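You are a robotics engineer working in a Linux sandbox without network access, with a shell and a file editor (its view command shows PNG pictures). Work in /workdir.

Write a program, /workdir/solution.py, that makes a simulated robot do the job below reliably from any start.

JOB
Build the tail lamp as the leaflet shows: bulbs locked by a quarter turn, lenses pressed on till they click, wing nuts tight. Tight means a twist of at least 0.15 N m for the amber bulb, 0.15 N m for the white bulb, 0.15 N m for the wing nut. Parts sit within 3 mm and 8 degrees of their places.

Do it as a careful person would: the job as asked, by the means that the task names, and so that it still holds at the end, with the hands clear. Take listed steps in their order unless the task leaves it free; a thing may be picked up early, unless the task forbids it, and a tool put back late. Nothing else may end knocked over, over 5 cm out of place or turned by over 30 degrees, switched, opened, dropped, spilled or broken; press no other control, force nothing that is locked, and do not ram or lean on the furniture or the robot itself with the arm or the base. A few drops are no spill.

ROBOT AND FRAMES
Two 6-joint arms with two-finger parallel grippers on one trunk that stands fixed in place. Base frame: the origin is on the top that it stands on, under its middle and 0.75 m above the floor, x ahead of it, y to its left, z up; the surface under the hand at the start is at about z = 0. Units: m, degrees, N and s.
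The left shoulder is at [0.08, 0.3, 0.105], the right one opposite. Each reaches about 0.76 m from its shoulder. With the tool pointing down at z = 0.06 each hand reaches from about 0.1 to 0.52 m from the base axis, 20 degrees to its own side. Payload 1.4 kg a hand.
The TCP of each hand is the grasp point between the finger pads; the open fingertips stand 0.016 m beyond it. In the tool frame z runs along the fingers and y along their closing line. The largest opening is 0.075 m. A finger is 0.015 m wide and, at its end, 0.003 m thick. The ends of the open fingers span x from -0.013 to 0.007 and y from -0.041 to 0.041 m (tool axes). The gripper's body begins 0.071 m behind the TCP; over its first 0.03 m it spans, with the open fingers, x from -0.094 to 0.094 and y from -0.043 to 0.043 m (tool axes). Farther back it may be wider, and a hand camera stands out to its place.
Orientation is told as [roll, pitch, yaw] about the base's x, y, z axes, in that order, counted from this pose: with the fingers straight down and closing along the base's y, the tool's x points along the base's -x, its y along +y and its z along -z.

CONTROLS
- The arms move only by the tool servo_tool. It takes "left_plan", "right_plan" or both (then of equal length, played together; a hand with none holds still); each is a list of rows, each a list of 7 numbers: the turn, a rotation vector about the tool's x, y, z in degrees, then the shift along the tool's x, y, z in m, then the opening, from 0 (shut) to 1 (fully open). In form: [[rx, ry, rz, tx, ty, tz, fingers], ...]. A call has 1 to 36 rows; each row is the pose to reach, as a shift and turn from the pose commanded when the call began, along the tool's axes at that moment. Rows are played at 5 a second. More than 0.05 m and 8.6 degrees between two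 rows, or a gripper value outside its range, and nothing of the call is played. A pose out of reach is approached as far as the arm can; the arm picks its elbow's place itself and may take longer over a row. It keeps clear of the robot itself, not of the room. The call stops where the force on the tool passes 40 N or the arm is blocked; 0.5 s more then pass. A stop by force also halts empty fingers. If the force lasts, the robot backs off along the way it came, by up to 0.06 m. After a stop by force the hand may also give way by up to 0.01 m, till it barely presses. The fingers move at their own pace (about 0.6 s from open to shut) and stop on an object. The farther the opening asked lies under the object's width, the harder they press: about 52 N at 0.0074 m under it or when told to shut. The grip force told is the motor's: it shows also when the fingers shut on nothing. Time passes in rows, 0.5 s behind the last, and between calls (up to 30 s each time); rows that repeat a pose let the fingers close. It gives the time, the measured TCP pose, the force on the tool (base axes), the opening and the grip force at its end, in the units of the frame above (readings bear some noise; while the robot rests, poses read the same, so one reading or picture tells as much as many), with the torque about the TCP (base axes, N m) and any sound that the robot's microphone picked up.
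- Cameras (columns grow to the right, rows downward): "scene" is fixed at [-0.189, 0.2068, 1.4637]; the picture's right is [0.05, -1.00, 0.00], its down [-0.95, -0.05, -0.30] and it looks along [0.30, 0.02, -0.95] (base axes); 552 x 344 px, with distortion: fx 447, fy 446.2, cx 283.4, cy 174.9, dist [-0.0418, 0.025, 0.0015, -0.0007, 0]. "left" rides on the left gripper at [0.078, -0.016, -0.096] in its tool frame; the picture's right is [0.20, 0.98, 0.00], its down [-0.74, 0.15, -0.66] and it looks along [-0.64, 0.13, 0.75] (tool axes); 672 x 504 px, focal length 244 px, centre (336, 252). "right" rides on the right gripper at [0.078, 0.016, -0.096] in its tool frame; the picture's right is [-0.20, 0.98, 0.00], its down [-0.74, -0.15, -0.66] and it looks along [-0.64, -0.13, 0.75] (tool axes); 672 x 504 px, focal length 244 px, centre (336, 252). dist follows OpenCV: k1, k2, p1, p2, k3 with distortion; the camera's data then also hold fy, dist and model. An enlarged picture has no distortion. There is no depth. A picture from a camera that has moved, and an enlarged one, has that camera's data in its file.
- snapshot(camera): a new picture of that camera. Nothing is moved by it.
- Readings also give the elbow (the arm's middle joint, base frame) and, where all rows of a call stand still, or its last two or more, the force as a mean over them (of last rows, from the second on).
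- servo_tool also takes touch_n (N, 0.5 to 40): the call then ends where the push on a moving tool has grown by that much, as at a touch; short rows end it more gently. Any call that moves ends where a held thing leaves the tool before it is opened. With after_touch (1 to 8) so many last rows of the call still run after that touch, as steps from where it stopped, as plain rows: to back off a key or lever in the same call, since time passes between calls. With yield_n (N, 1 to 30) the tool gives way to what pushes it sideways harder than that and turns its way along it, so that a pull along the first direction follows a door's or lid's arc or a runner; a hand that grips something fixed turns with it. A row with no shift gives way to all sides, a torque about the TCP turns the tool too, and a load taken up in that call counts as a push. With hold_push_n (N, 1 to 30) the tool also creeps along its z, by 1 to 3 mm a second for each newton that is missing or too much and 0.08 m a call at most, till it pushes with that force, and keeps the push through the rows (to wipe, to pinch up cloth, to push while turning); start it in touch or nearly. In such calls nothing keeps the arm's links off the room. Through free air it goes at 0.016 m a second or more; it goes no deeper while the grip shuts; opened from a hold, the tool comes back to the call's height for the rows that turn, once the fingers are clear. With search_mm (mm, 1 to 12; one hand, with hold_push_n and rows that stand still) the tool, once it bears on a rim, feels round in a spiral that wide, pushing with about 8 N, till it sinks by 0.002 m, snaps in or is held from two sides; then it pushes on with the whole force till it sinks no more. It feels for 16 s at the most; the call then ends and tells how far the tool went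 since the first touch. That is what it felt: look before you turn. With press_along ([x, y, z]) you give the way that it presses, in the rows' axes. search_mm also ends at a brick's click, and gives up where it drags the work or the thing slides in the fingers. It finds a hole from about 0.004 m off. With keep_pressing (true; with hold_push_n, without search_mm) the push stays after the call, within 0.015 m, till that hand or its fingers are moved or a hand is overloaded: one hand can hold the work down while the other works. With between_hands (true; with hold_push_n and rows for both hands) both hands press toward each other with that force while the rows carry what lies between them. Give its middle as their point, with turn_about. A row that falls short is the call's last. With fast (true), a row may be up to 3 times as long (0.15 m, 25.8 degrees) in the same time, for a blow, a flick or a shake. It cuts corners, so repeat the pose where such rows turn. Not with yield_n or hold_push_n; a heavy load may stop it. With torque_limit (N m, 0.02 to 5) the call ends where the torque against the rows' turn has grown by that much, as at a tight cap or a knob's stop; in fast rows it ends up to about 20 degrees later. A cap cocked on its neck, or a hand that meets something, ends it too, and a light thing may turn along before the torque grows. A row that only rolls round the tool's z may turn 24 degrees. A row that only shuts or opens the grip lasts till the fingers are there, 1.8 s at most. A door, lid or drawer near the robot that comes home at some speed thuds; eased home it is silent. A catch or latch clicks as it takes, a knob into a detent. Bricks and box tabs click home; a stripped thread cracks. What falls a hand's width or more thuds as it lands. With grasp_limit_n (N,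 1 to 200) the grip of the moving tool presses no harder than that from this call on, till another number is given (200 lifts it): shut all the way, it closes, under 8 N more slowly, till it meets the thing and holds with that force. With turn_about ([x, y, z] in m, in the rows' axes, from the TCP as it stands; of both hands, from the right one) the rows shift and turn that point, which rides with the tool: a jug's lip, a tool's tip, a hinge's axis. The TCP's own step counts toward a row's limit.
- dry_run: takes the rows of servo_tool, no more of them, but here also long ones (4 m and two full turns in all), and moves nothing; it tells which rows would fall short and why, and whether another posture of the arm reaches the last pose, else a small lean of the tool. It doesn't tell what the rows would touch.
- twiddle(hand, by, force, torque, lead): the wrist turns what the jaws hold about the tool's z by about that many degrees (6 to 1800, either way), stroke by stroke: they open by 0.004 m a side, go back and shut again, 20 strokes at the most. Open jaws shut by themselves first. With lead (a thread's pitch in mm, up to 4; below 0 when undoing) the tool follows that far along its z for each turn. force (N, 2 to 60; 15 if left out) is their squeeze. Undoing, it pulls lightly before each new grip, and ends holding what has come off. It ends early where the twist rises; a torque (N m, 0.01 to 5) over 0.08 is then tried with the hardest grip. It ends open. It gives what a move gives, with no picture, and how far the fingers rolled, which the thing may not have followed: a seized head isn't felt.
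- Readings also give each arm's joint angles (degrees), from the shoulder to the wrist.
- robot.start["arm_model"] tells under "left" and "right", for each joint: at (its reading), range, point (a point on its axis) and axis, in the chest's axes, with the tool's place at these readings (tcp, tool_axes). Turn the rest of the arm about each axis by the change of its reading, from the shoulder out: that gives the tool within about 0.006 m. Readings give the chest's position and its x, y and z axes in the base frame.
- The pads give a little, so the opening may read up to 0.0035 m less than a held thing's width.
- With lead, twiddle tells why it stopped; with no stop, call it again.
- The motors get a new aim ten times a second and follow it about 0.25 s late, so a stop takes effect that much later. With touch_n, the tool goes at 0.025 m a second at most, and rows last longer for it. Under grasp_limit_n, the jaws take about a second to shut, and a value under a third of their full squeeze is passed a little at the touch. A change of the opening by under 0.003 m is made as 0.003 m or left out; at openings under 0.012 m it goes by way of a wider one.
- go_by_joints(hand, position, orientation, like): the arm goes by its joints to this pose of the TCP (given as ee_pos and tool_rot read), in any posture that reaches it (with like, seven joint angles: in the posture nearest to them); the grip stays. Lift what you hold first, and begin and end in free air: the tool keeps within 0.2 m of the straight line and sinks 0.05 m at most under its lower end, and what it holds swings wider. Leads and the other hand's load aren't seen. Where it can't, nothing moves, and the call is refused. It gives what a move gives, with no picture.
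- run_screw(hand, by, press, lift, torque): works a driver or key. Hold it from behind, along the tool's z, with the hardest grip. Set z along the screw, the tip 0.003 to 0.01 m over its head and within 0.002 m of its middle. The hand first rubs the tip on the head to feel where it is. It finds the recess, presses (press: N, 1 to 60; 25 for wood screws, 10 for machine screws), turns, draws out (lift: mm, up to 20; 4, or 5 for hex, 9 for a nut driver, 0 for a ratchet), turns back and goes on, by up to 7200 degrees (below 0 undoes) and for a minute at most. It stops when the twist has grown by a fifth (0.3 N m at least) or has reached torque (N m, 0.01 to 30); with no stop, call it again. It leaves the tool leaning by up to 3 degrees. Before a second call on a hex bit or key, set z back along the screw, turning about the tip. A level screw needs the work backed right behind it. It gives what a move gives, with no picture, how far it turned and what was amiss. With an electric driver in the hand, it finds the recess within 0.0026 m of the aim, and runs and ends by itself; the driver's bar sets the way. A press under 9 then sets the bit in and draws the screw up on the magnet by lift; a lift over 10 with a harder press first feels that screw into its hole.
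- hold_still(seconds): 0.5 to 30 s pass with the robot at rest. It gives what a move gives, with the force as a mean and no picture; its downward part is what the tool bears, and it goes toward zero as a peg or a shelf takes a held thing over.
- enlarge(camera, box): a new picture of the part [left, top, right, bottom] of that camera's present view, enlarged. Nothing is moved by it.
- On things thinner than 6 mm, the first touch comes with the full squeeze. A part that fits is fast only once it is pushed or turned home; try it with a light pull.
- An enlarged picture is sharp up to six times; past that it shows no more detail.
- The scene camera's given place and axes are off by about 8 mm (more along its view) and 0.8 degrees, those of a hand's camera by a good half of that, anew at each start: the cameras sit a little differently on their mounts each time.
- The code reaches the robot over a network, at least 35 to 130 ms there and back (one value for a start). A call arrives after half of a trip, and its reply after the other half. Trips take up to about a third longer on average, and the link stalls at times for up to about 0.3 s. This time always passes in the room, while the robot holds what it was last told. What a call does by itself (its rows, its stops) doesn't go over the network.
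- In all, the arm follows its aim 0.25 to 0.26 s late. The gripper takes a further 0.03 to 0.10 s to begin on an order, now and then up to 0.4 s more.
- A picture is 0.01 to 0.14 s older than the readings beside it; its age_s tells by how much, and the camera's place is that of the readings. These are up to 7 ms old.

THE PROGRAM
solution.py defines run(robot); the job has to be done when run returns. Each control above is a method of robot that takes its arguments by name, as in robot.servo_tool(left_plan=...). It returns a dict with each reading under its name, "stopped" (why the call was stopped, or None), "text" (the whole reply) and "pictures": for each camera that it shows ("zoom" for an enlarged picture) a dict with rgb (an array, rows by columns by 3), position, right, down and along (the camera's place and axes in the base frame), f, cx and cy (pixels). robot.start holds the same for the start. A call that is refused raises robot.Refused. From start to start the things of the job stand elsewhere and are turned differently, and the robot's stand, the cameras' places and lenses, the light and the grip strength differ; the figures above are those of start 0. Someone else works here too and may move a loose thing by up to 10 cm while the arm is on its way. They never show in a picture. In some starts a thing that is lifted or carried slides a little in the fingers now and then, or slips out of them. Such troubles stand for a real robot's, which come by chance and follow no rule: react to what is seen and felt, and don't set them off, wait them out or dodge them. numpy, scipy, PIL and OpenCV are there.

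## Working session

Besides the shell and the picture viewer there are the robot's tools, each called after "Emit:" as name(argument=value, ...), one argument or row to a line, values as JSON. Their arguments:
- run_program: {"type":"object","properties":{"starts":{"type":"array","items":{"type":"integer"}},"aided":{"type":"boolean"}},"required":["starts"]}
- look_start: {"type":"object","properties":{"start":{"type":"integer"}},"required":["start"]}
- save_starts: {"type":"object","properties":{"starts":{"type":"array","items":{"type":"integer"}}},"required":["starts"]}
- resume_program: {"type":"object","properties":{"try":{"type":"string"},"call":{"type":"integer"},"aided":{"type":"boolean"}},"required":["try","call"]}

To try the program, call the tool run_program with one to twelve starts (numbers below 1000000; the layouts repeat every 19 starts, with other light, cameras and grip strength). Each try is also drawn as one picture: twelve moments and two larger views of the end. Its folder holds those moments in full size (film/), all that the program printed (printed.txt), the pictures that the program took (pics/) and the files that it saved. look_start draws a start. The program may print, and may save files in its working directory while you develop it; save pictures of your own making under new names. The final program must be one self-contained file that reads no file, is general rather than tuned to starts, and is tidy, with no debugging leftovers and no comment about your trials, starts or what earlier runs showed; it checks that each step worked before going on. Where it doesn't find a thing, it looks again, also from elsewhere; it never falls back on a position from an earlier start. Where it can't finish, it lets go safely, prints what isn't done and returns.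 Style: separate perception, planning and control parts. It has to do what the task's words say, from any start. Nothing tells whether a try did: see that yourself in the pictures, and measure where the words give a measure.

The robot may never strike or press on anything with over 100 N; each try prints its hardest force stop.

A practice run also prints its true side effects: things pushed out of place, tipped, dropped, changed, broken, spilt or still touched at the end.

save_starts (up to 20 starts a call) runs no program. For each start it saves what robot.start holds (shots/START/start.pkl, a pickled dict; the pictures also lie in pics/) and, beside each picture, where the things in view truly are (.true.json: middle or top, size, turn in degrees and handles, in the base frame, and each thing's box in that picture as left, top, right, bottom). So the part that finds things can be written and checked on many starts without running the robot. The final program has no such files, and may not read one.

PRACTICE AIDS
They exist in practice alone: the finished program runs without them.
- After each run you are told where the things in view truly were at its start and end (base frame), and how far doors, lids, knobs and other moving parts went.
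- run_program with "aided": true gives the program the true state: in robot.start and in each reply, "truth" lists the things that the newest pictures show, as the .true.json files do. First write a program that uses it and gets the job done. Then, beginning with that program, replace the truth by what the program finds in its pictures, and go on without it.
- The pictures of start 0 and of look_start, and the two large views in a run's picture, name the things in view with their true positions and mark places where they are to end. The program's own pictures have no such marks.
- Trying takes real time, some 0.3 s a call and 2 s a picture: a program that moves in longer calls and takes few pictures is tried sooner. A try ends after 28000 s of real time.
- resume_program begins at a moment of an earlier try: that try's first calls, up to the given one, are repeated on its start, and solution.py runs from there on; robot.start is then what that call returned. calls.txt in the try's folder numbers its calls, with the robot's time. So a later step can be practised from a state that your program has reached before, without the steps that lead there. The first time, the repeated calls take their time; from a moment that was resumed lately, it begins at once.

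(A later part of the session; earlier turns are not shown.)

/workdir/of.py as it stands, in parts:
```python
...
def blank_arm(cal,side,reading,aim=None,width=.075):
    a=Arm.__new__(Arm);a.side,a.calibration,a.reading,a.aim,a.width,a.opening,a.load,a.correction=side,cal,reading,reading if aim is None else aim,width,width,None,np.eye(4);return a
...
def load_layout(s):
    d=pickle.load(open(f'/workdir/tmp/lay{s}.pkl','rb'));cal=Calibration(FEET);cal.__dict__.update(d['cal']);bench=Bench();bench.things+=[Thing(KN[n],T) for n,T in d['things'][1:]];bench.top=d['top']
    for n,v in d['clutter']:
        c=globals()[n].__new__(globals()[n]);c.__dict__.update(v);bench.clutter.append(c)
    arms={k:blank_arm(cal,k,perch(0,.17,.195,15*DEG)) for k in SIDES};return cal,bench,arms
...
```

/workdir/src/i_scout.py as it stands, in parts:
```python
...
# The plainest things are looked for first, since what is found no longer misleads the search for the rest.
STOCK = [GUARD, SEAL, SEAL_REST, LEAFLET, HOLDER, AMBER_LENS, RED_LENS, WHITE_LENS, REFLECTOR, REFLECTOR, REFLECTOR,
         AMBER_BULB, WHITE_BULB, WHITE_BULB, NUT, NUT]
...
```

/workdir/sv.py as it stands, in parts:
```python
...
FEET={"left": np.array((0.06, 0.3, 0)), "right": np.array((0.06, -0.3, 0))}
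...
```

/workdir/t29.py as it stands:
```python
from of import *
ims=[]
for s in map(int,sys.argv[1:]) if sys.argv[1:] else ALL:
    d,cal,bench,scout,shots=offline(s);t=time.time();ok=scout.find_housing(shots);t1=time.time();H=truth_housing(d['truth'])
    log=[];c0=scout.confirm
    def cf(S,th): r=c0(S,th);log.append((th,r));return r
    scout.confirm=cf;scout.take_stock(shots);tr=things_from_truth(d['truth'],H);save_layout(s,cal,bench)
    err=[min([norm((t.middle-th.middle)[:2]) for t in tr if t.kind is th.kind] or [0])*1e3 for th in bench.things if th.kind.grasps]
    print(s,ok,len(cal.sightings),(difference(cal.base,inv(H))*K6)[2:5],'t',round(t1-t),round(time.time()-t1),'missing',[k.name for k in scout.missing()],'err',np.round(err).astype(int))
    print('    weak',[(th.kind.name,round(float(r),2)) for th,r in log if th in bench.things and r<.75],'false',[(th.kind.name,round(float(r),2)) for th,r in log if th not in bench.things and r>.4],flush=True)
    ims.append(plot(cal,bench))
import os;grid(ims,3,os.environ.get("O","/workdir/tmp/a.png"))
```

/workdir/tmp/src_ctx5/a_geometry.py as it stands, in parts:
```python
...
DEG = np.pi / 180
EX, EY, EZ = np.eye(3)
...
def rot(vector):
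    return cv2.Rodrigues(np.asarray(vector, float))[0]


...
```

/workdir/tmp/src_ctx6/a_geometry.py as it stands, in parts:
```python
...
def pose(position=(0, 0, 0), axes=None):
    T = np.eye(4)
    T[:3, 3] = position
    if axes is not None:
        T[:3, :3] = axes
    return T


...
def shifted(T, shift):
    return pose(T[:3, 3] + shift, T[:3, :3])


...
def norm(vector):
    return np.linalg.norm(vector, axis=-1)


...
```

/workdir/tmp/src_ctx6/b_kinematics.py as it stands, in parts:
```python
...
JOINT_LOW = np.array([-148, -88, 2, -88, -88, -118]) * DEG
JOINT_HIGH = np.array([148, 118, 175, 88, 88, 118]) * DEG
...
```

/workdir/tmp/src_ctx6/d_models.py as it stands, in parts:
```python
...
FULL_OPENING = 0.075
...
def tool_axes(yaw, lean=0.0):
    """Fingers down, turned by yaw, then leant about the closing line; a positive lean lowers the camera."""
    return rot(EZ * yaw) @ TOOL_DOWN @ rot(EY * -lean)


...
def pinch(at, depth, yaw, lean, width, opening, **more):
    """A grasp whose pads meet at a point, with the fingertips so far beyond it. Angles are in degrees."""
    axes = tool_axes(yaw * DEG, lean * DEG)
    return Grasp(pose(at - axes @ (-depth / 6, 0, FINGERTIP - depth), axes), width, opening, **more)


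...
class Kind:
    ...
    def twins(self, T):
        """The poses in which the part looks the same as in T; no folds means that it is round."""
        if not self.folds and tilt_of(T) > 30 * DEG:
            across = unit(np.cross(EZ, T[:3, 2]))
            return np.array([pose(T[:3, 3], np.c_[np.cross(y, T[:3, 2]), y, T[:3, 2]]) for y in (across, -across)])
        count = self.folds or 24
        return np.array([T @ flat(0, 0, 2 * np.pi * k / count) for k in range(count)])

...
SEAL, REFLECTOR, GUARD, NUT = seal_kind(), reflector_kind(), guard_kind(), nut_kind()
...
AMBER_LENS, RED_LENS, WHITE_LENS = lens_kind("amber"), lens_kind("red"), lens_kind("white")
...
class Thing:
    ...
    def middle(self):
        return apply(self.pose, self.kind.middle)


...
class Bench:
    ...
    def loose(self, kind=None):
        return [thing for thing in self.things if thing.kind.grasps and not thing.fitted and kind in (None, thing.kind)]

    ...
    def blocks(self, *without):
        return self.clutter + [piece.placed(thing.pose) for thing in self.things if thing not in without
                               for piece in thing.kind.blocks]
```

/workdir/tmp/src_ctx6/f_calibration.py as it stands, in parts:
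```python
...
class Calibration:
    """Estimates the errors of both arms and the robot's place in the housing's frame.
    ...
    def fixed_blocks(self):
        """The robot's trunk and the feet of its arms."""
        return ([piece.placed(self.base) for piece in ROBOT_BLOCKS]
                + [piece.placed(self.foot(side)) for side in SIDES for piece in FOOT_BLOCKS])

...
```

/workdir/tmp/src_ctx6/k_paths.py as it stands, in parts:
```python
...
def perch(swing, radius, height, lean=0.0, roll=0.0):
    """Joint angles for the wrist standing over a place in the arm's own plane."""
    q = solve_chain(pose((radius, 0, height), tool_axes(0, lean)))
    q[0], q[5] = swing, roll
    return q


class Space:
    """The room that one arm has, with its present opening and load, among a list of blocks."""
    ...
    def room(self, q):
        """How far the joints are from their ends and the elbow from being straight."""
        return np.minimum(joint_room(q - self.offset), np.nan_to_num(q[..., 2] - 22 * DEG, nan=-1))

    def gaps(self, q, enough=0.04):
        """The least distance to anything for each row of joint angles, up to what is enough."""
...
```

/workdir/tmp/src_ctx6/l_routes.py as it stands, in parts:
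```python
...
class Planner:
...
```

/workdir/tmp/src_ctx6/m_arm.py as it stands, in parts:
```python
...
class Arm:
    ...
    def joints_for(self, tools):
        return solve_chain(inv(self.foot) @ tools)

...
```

```bash
cd /workdir && sed -i 's/STOCK = \[GUARD, SEAL, SEAL_REST, LEAFLET, HOLDER,/STOCK = [GUARD, HOLDER, SEAL_REST, SEAL, LEAFLET,/' src/i_scout.py && (O=tmp/l1.png python3 t29.py 0 20 2 22 23 24 6 26 27 > tmp/o1.txt & O=tmp/l2.png python3 t29.py 9 29 30 12 13 33 34 35 36 > tmp/o2.txt; wait) ; cat tmp/o1.txt tmp/o2.txt | grep -v "weak \[\] false \[\]" | grep -v "missing \[\]" | cut -c1-200;  (python3 t35.py 0 20 2 22 23 24 6 26 27 > tmp/o1.txt & python3 t35.py 9 29 30 12 13 33 34 35 36 > tmp/o2.txt; wait) ; cat tmp/o1.txt tmp/o2.txt
```

```text
    weak [('seal rest', 0.71)] false []
    weak [('guard', 0.73), ('seal rest', 0.74)] false []
    weak [('reflector', 0.7)] false [('reflector', 0.43)]
    weak [('reflector', 0.75)] false [('reflector', 0.4)]
    weak [('reflector', 0.75), ('reflector', 0.74)] false [('reflector', 0.74), ('reflector', 0.47), ('reflector', 0.47)]
    weak [('seal rest', 0.74), ('reflector', 0.71)] false [('reflector', 0.41)]
    weak [] false [('leaflet', 0.49), ('leaflet', 0.4), ('leaflet', 0.62), ('leaflet', 0.46)]
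    weak [('reflector', 0.72)] false [('reflector', 0.44)]
    weak [('seal rest', 0.72), ('reflector', 0.74), ('wing nut', 0.72)] false [('wing nut', 0.47), ('wing nut', 0.45)]
0 4 l0 |l0 |l0 |l0 |l8 <l120>|l8 <l120>|l8 <l120>|l0 |l1 |l0 |l1 |l11 l0 <l82>|l10 l0 <l150>
20 3 l5 |l1 |r0 |l1 |l1 <l120>|l9 <r120>|l8 <r120>|XXX|r1 |r0 |r1 |l11 l0 <l142>|XXX<r82>
       ('no hand can take the amber lens where it lies', [-168.0, -280.0, 25.0], 66)
       ('no hand can take the wing nut where it lies', [-263.0, -121.0, 7.0], -8)
2 5 mv r1 |l5 |l0 |l1 |l1 |l7 <l120>|l11 <r120>|XXX<r120>|r2 l1 |r1 |r0 |r1 |r10 l0 <l142>|l11 r0 <r90>
       ('no hand can take the white bulb where it lies', [4.0, 332.0, 11.0], -177)
22 5 l4 |l0 |l0 |l1 |r11 <l120>|l8 <l120>|l9 <l120>|l1 |r1 |r1 |r1 l1 |l11 l0 <l128>|l11 r0 <l172>
23 5 l4 |l0 |l0 |r1 |l9 <l120>|l1 <l120>|l8 <l120>|l1 |r1 |r1 |r1 l1 |r9 l0 <l128>|r17 r10 r0 <l165>
24 5 l1 |l0 |l0 |l1 |l9 <l120>|l8 <l120>|l9 <l120>|l1 |r1 |r1 |r1 l1 |l15 r10 l0 <l128>|l11 r0 <l172>
6 7 l0 |r1 |r1 |l1 |l15 r7 <l120>|l8 <r120>|l16 r7 <r120>|r1 |r5 l1 |r1 |r1 |r11 r0 <l172>|r15 r11 r0 <r135>
26 5 l5 |l0 |l0 |l1 |l9 <l120>|l8 <l120>|l9 <l120>|l0 |r1 |l1 |r1 l1 |l11 l0 <l128>|r9 r0 <l172>
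27 5 l5 |l0 |r1 |l1 |XXX<l120>|l12 <r120>|XXX<r120>|r1 |r1 |r1 |r1 |r15 r10 l0 <l142>|l11 r0 <r90>
       ('no hand can take the amber bulb where it lies', [-203.0, 259.0, 11.0], -75)
       ('no hand can take the white bulb where it lies', [40.0, 261.0, 11.0], -146)
9 3 l0 |l0 |l0 |l1 |XXX<l120>|l13 r9 <l120>|XXX<l120>|l0 |l1 |l0 |l1 |l10 l0 <l90>|XXX<l158>
       ('no hand can take the amber bulb where it lies', [-193.0, 110.0, 11.0], 146)
       ('no hand can take the white bulb where it lies', [88.0, 280.0, 11.0], 56)
       ('no hand can take the wing nut where it lies', [-167.0, -31.0, 7.0], 84)
29 6 r1 |r1 |r0 |l1 r0 |l13 r7 <r120>|r9 <r120>|l13 r7 <r120>|r1 |r0 |r0 |r1 |l9 l1 <l150>|r12 l10 r0 <r112>
30 4 l4 |l0 |l0 |l1 |XXX<l120>|l11 <l120>|l11 <l120>|r2 |r1 |r1 |r3 l1 |r11 l0 <l128>|l11 r0 <l165>
       ('no hand can take the amber bulb where it lies', [-191.0, 181.0, 11.0], 19)
12 5 l4 |l0 |l0 |l1 |l0 <l120>|l8 <l120>|XXX<l120>|r2 |r1 |r1 |r1 l1 |l15 l11 l0 <l128>|l11 r0 <l172>
       ('no hand can take the white bulb where it lies', [-2.0, 162.0, 11.0], 173)
13 5 r1 |r1 |r0 |l1 r0 |l8 <r120>|l12 <r120>|l9 <r120>|r1 |r1 |r0 |r1 |r14 l11 l0 <l158>|r10 r0 <r112>
33 6 l5 |l0 |l1 |l1 |l16 l7 <l120>|l8 <r120>|l1 <r120>|r2 l1 |r1 |r0 |r1 |l15 l11 l0 <l142>|r10 r0 <r90>
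34 5 l5 |l1 |l1 |l1 |l13 r7 <l120>|l13 r7 <l120>|XXX<r120>|XXX|r1 |r1 |r1 l1 |r11 l0 <l128>|r11 r0 <l165>
       ('no hand can take the white bulb where it lies', [12.0, 326.0, 11.0], 168)
       ('no hand can take the amber lens where it lies', [-178.0, -325.0, 25.0], 80)
35 6 r1 |r1 |r0 |r1 |XXX<r120>|l14 r9 <r120>|l6 <r120>|r1 |r0 |r0 |r1 |r16 l11 l0 <l158>|r15 r11 r0 <r112>
       ('no hand can take the amber bulb where it lies', [-68.0, 340.0, 11.0], -25)
36 4 l5 |l1 |r1 |l1 |l9 <l120>|l13 r7 <r120>|l8 <r120>|r1 |r1 |r0 |r1 |r4 <l142>|r11 r0 <r90>
```

```bash
cd /workdir && cat > t36.py <<'E'
from of import *
cal=Calibration(FEET);cal.x[:]=0;arm=blank_arm(cal,'left',perch(0,.17,.195,15*DEG))
sp=Space(arm,cal.fixed_blocks(),.036)
for r in(.07,.085,.1,.115,.13):
    print('r',r)
    for pitch in(-30,-20,-10,0,10):
        row=''
        for yaw in range(-180,180,15):
            R=rot(EY*-pitch*DEG)@tool_axes(yaw*DEG);T=pose(np.array((.06+r,.3,.013))-R@(0,0,.011),R);q=arm.joints_for(T[None])
            rm=sp.room(q)[0]
            row+='   J%d'%(np.argmin(np.minimum(q[0]-JOINT_LOW,JOINT_HIGH-q[0]))+1) if rm<2.5*DEG else '%5.0f'%(sp.gaps(q)[0]*1e3)
        print('%4d'%pitch,row)
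E
python3 t36.py; grep -n "keeps clear\|itself" -r runs/0*/out.txt | head -5
```

```text
r 0.07
 -30    J6   J6   J6   J6  -17   -7   -4   -2   -1   -4  -19  -36  -32  -36  -19   -4   -1   -2   -4   -7  -17   J6   J6   J6
 -20    J6   J6   J6   J6  -33  -23  -20  -16   -8  -21  -29  -50  -44  -50  -29  -21   -8  -16  -20  -23  -33   J6   J6   J6
 -10    J6   J6   J6  -60  -46  -39  -36  -31  -23  -33  -36  -59  -50  -59  -36  -33  -23  -31  -36  -39  -46  -60   J6   J6
   0    J6   J6  -63  -63  -61  -52  -51  -45  -36  -36  -45  -48  -53  -48  -45  -36  -36  -45  -51  -52  -61  -63  -63   J6
  10    J1   J4   J4  -63  -55  -55  -55  -55  -47  -40  -47  -49  -54  -49  -47  -40  -47  -55  -55  -55  -55  -63   J4   J4
r 0.085
 -30    J6   J6   J6   J6   -3   -1   -1   -1   -1    0  -10  -24  -21  -24  -10    0   -1   -1   -1   -1   -3   J6   J6   J6
 -20    J6   J6   J6   J6  -20   -9   -5   -1    2  -11  -24  -38  -34  -38  -24  -11    2   -1   -5   -9  -20   J6   J6   J6
 -10    J6   J6   J6  -50  -35  -25  -21  -17   -9  -26  -32  -53  -46  -53  -32  -26   -9  -17  -21  -25  -35  -50   J6   J6
   0    J6   J6   J6  -61  -46  -39  -37  -31  -23  -35  -45  -56  -49  -56  -45  -35  -23  -31  -37  -39  -46  -61   J6   J6
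  10    J6   J6  -65  -54  -53  -51  -51  -45  -36  -36  -53  -62  -61  -62  -53  -36  -36  -45  -51  -51  -53  -54  -65   J6
r 0.1
 -30    J6   J6   J6   J6   -1   -1   -1   -1   -1    0    1  -12  -10  -12    1    0   -1   -1   -1   -1   -1   J6   J6   J6
 -20    J6   J6   J6   J6   -6    2    2    2    2    1  -17  -26  -23  -26  -17    1    2    2    2    2   -6   J6   J6   J6
 -10    J6   J6   J6   J6  -22  -10   -6   -2    5  -16  -32  -42  -38  -42  -32  -16    5   -2   -6  -10  -22   J6   J6   J6
   0    J6   J6   J6  -50  -35  -25  -22  -17   -9  -29  -45  -57  -49  -57  -45  -29   -9  -17  -22  -25  -35  -50   J6   J6
  10    J6   J6   J6  -50  -46  -38  -36  -31  -22  -36  -57  -62  -62  -62  -57  -36  -22  -31  -36  -38  -46  -50   J6   J6
r 0.115
 -30    J6   J6   J6   J6   -1   -1   -1   -1   -1    0    2   -1    1   -1    2    0   -1   -1   -1   -1   -1   J6   J6   J6
 -20    J6   J6   J6   J6    2    2    2    2    2    3   -4  -14  -11  -14   -4    3    2    2    2    2    2   J6   J6   J6
 -10    J6   J6   J6   J6   -8    4    5    5    5   -5  -25  -32  -32  -32  -25   -5    5    5    5    4   -8   J6   J6   J6
   0    J6   J6   J6  -41  -22  -11   -7   -2    2  -21  -42  -48  -45  -48  -42  -21    2   -2   -7  -11  -22  -41   J6   J6
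  10    J6   J6   J6  -47  -34  -24  -21  -16   -9  -31  -54  -62  -62  -62  -54  -31   -9  -16  -21  -24  -34  -47   J6   J6
r 0.13
 -30    J6   J6   J6   J6   -1   -1   -1   -1   -1    0    2    4    6    4    2    0   -1   -1   -1   -1   -1   J6   J6   J6
 -20    J6   J6   J6   J6    2    2    2    2    2    3    4   -2    0   -2    4    3    2    2    2    2    2   J6   J6   J6
 -10    J6   J6   J6   J6    4    5    5    5    5    5  -11  -21  -19  -21  -11    5    5    5    5    5    4   J6   J6   J6
   0    J6   J6   J6   J6   -9    4    8    8    8  -10  -30  -43  -39  -43  -30  -10    8    8    8    4   -9   J6   J6   J6
  10    J6   J6   J6  -39  -21  -10   -6   -2   -0  -23  -45  -61  -56  -61  -45  -23   -0   -2   -6  -10  -21  -39   J6   J6
```

```bash
cd /workdir && cat > t37.py <<'E'
from of import *
def why(pl,part,grasps=None):
    kind=part.kind;blocks=pl.blocks(part);names={id(b):'clutter' for b in pl.bench.clutter}
    lab=['clutter']*len(pl.bench.clutter)+[t.kind.name for t in pl.bench.things if t is not part for _ in t.kind.blocks]+['pole']*2+['Lplate','Lpost','Lshoulder','Rplate','Rpost','Rshoulder']
    rows=[]
    for arm in pl.arms.values():
        for gi,g in enumerate(grasps or kind.grasps):
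            for T in kind.twins(part.pose):
                tool=T@g.tool
                if tool[2,2]>-.5: continue
                sp=Space(arm,blocks,g.opening);lo,hi=arm.joints_for(np.array([tool,shifted(tool,EZ*.035)]));rm=min(sp.room(lo),sp.room(hi))
                if rm<=-1: continue
                q=lo if sp.room(lo)<sp.room(hi) else hi
                if rm<2.5*DEG: rows.append((rm/DEG-2.5,arm.side,gi,'J%d'%(np.argmin(np.minimum(q-sp.offset-JOINT_LOW,JOINT_HIGH-q+sp.offset))+1),np.round(lo/DEG)));continue
                gs=[Space(arm,[b],g.opening).gaps(np.array([lo,(lo+hi)/2])).min() for b in blocks];k=int(np.argmin(gs))
                rows.append((gs[k]*1e3,arm.side,gi,lab[k] if gs[k]<np.median(gs) else 'table/own',np.round(lo/DEG)))
    for r in sorted(rows,key=lambda r:-r[0])[:6]: print('   ',round(r[0],1),*r[1:])
if __name__=='__main__':
  for s,kind,at in((20,AMBER_LENS,(-168,-280)),(34,AMBER_LENS,(-178,-325)),(20,NUT,(-263,-121)),(9,NUT,(-167,-31))):
    cal,bench,arms=load_layout(s);pl=Planner(bench,cal,arms);part=min(bench.loose(kind),key=lambda p:norm(p.middle[:2]*1e3-at))
    bench.things=[t for t in bench.things if t is part or not t.kind.grasps];print(s,kind.name)
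    why(pl,part,[pinch((0, 0, 0.038), 0.012, 0, lean, 0.056, FULL_OPENING) for lean in(0,15,-15,30,-30,45,-45,55)] if kind is AMBER_LENS else None)
E
python3 t37.py
```

```text
20 amber lens
    -1.6 right 2 J4 [ 57. -61. 157.  82. -14. -99.]
    -1.8 right 6 J4 [122. -20. 165.  74. -23. -26.]
    -2.0 right 5 J4 [ 66. -61. 158.  82. -44.  89.]
    -3.0 left 6 J6 [-94.  68.  38.  56.  41. 117.]
    -3.5 right 4 Rshoulder [ 37.  -2. 140.  70. -14. -26.]
    -4.6 right 6 table/own [ 41.  14. 135.  73. -17. -19.]
34 amber lens
    0.7 left 7 Rshoulder [-76.  34.  95.  -1. -22.  16.]
    -0.8 right 0 J6 [  50.  -48.  152.   77.    1. -117.]
    -2.1 right 5 J4 [ 90. -45. 156.  81. -43. 108.]
    -2.9 right 5 J4 [ -31.  -39.  155.   82.   42. -114.]
    -7.2 right 6 table/own [ 58.  18. 131.  76. -13. -14.]
    -8.4 right 6 table/own [  3.  19. 129.  76.  11.  12.]
20 wing nut
    -1.3 left 14 J4 [-90.  54.  49.  77.  -1.   9.]
    -5.8 left 16 pole [-89.  31.  89.  40.  -4.   9.]
    -13.7 right 8 J6 [ 135.  -89.  173.   72.  -28. -132.]
    -14.8 right 17 pole [ 85.  11. 125.  64.   2.   4.]
    -17.6 right 15 Rshoulder [ 86. -11. 139.  52.   1.   5.]
    -30.5 right 10 J6 [ 116.  -83.  171.   66.  -16. -149.]
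9 wing nut
    -5.6 left 10 table/own [-15.  13. 131.  67.  -6.  -9.]
    -7.9 left 8 housing [-15.  20. 127.  70.  -6.  -8.]
    -28.2 left 12 Lshoulder [-17.  -3. 139.  60.  -4. -12.]
    -28.3 left 15 J6 [-39. -48. 157.  72.  -1. 145.]
    -42.3 left 13 J6 [-26. -28. 150.  73.  -6. 160.]
    -49.3 left 14 Lshoulder [-21. -22. 147.  56.  -1. -16.]
```

```bash
cd /workdir && for f in y1 y4 y6 y10; do echo "## $f"; cat exp/$f.py; done | cut -c1-300; grep -h "END" runs/02[0-8]*/out.txt | cut -c1-260
```

```text
## y1
trace(Hands,'travel','take','close_on','sink','put_down');trace(Arm,'settle')
def line_up(job,arm,goal,mouth,hover,tol=.4*MM,heading=1*DEG,reach=.06):
    load=arm.load;H=job.hands;E=job.eyes
    def sight():
        v=E.view(arm,apply(goal,load.part.kind.middle)+EZ*mouth/2,reach);E.anchor(arm,v);E.measure_load(arm,v);state(arm,'sight')
    def above(h):
        point=load.pose[:3,3];J=arm.jacobian(point)[:,1]
        return nudged(shifted(goal,EZ*mouth),J/J[5]*h)@inv(load.pose)
    H.travel_to(arm,shifted(goal@inv(load.pose),EZ*(mouth+hover)));sight()
    arm.glide(above(.004),.008,rest=2)
    for k in range(4):
        sight();n=Tap.n
        arm.settle(above(.003),load.pose[:3,3],tol,heading=heading);state(arm,'settled')
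        if Tap.n==n: break
def carry(job,part,goal):
    for k in range(4):
        hop=job.planner.route(part,goal);P('HOP',hop.arm.side,hop.final,part.kind.grasps.index(hop.grasp) if 0 else D6(hop.source@hop.grasp.tool,pose(axes=TOOL_DOWN)),D6(hop.target@hop.grasp.tool,pose(axes=TOOL_DOWN)))
        twin=inv(part.pose)@hop.source
        job.hands.look_at(hop.arm,part.middle,hop.arm.joints_for(hop.source@hop.grasp.tool))
        job.eyes.measure(hop.arm,part,3*MM,3*DEG)
        job.hands.take(hop.arm,part,hop.grasp,part.pose@twin);state(hop.arm,'taken')
        if hop.final: return hop.arm,hop.target
        job.hands.put_down(hop.arm,hop.target)
def experiment(job):
    init_truth(job);dump(job,'init')
    part=job.bench.loose(SEAL)[0]
    arm,goal=carry(job,part,flat(0,0,0,.037));dump(job,'sealheld')
    goal[2,3]=FLOOR
    line_up(job,arm,goal,.010,.02,heading=.4*DEG,reach=.11);dump(job,'sealup')
    for k in range(3):
        job.hands.sink(arm,.004,arm.load.pose[:3,3]);state(arm,'sunk');v=job.eyes.view(arm,EZ*.04,.11);job.eyes.anchor(arm,v);job.eyes.measure_load(arm,v);state(arm,'seen')
    arm.relax();job.hands.let_go(arm,.024);job.hands.rise(arm,.04);v=job.eyes.view(arm,EZ*.04,.11);job.eyes.anchor(arm,v)
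    f=job.eyes.fit_part(arm,v,part,goal,freedom(1*DEG,2*MM));P(D6(f.pose,goal));part.pose=f.pose;part.fitted=True;dump(job,'seal')
## y4
def experiment(job):
    H=job.hands
    for y,kind in zip(SOCKETS,(AMBER_BULB,WHITE_BULB,WHITE_BULB)):
        goal=flat(0,y,0,FLOOR);part=nearest(job,kind,goal)
        arm,goal=carry(job,part,shifted(goal,EZ*.001));goal[2,3]=FLOOR;pt=arm.load.pose[:3,3];dump(job,'held')
        insert(job,arm,goal,.014,.015,(3,6),5*DEG);tru(job,arm,'bulb',goal[:3,3])
        arm.glide(shifted(goal,EZ*.001)@inv(arm.load.pose),.006);state(arm,'glid');tru(job,arm,'bulb',goal[:3,3])
        H.push(arm,6,pt);state(arm,'push');tru(job,arm,'bulb',goal[:3,3]);arm.relax()
        job.hands.let_go(arm,.040);job.hands.rise(arm,.035);tru(job,arm,'bulb',goal[:3,3]);check(job,arm,part,goal);dump(job,'bulb')
## y6
def tl(arm): return round(tilt_of(arm.tool@pose(axes=TOOL_DOWN))/DEG,1)
_c=Hands.close_on
def experiment(job):
    H=job.hands
    def close_on(s,arm,part,grasp):
        P('tool tilt',tl(arm));tru(job,arm,'bulb',part.middle);_c(s,arm,part,grasp);state(arm,'closed');P('tool tilt',tl(arm));tru(job,arm,'bulb',part.middle)
    Hands.close_on=close_on
    for y,kind in zip(SOCKETS,(AMBER_BULB,WHITE_BULB,WHITE_BULB)):
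        goal=flat(0,y,0,FLOOR);part=nearest(job,kind,goal)
        H.look_at(job.arms['left'],part.middle);job.eyes.measure(job.arms['left'],part,3*MM,15*DEG)
        arm,goal=carry(job,part,shifted(goal,EZ*.001));P('tool tilt',tl(arm),'load',tilt_of(arm.tool@arm.load.pose)/DEG);tru(job,arm,'bulb',part.middle)
        H.travel_to(arm,shifted(goal@inv(arm.load.pose),EZ*.03));P('tool tilt',tl(arm),'load',tilt_of(arm.tool@arm.load.pose)/DEG);tru(job,arm,'bulb',goal[:3,3]+EZ*.05)
        sight(job,arm,goal[:3,3]+EZ*.04)
        goal[2,3]=.0355;pt=arm.load.pose[:3,3]
        insert(job,arm,goal,.0105,.015,(4,8,13),5*DEG);arm.glide(shifted(goal,EZ*.001)@inv(arm.load.pose),.006);state(arm,'glid');arm.relax()
        job.hands.let_go(arm,.040);job.hands.rise(arm,.035);check(job,arm,part,goal);dump(job,'bulb')
## y10
def experiment(job):
    H=job.hands;arm=job.arms['right'];part=arm.load.part;pt=arm.load.pose[:3,3]
    H.push(arm,9,pt,.6);state(arm,'push9');tru(job,arm,'nut',part.middle)
    T0=arm.tool;ax=np.array((0,-.126,.04))
    arm.relax()
    for a in(25,50,75):
        arm.glide(nudged(pose(ax),np.r_[0,0,-a*DEG,0,0,-.002])@pose(-ax)@T0,learn=False,rest=1);state(arm,'turn');tru(job,arm,'nut',ax)
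    arm.relax();H.let_go(arm,.021);H.rise(arm,.02);tru(job,arm,'nut',ax);shot(job,arm,ax,.025)
    part.pose=flat(0,-.126,yaw_of(part.pose),.0408);part.fitted=True;dump(job,'started')
    gs=[pinch((0,0,.008),.003-abs(l)*2e-5,0,l,.013,.021) for l in(0,12,22,28,36)]
    for k in range(8):
        f=job.eyes.fit_part(arm,job.eyes.view(arm,part.middle,.035),part,part.pose,freedom((0,0,6*DEG),(.0005,.0005,.001)));P('NUT',D6(f.pose),f.score)
        if f.score>.45: part.pose=flat(0,-.126,yaw_of(f.pose),part.pose[2,3])
        done=twist(job,part,gs,200*DEG,30,.001,'nut');part.pose=part.pose@flat(0,0,done,done/2/np.pi*.001);P('DONE',done/DEG)
        job.eyes.anchor(arm,job.eyes.view(arm,EZ*.03+(0,-.08,0),.13));dump(job,'stroke')
 339  543.5 END
 319  438.5 END
 508  726.2 END
 580  825.6 END
 580    0.0 END
 626  882.8 END
 729 1031.2 END
1067 1566.7 END real 414 cpu 11
1026 1513.2 END real 86 cpu 1 {'servo_tool': [33.0, 72.0, 100.0], 'enlarge': [2.0, 1.0, 0.0], 'snapshot': [16.0, 12.0, 0.0]}
```

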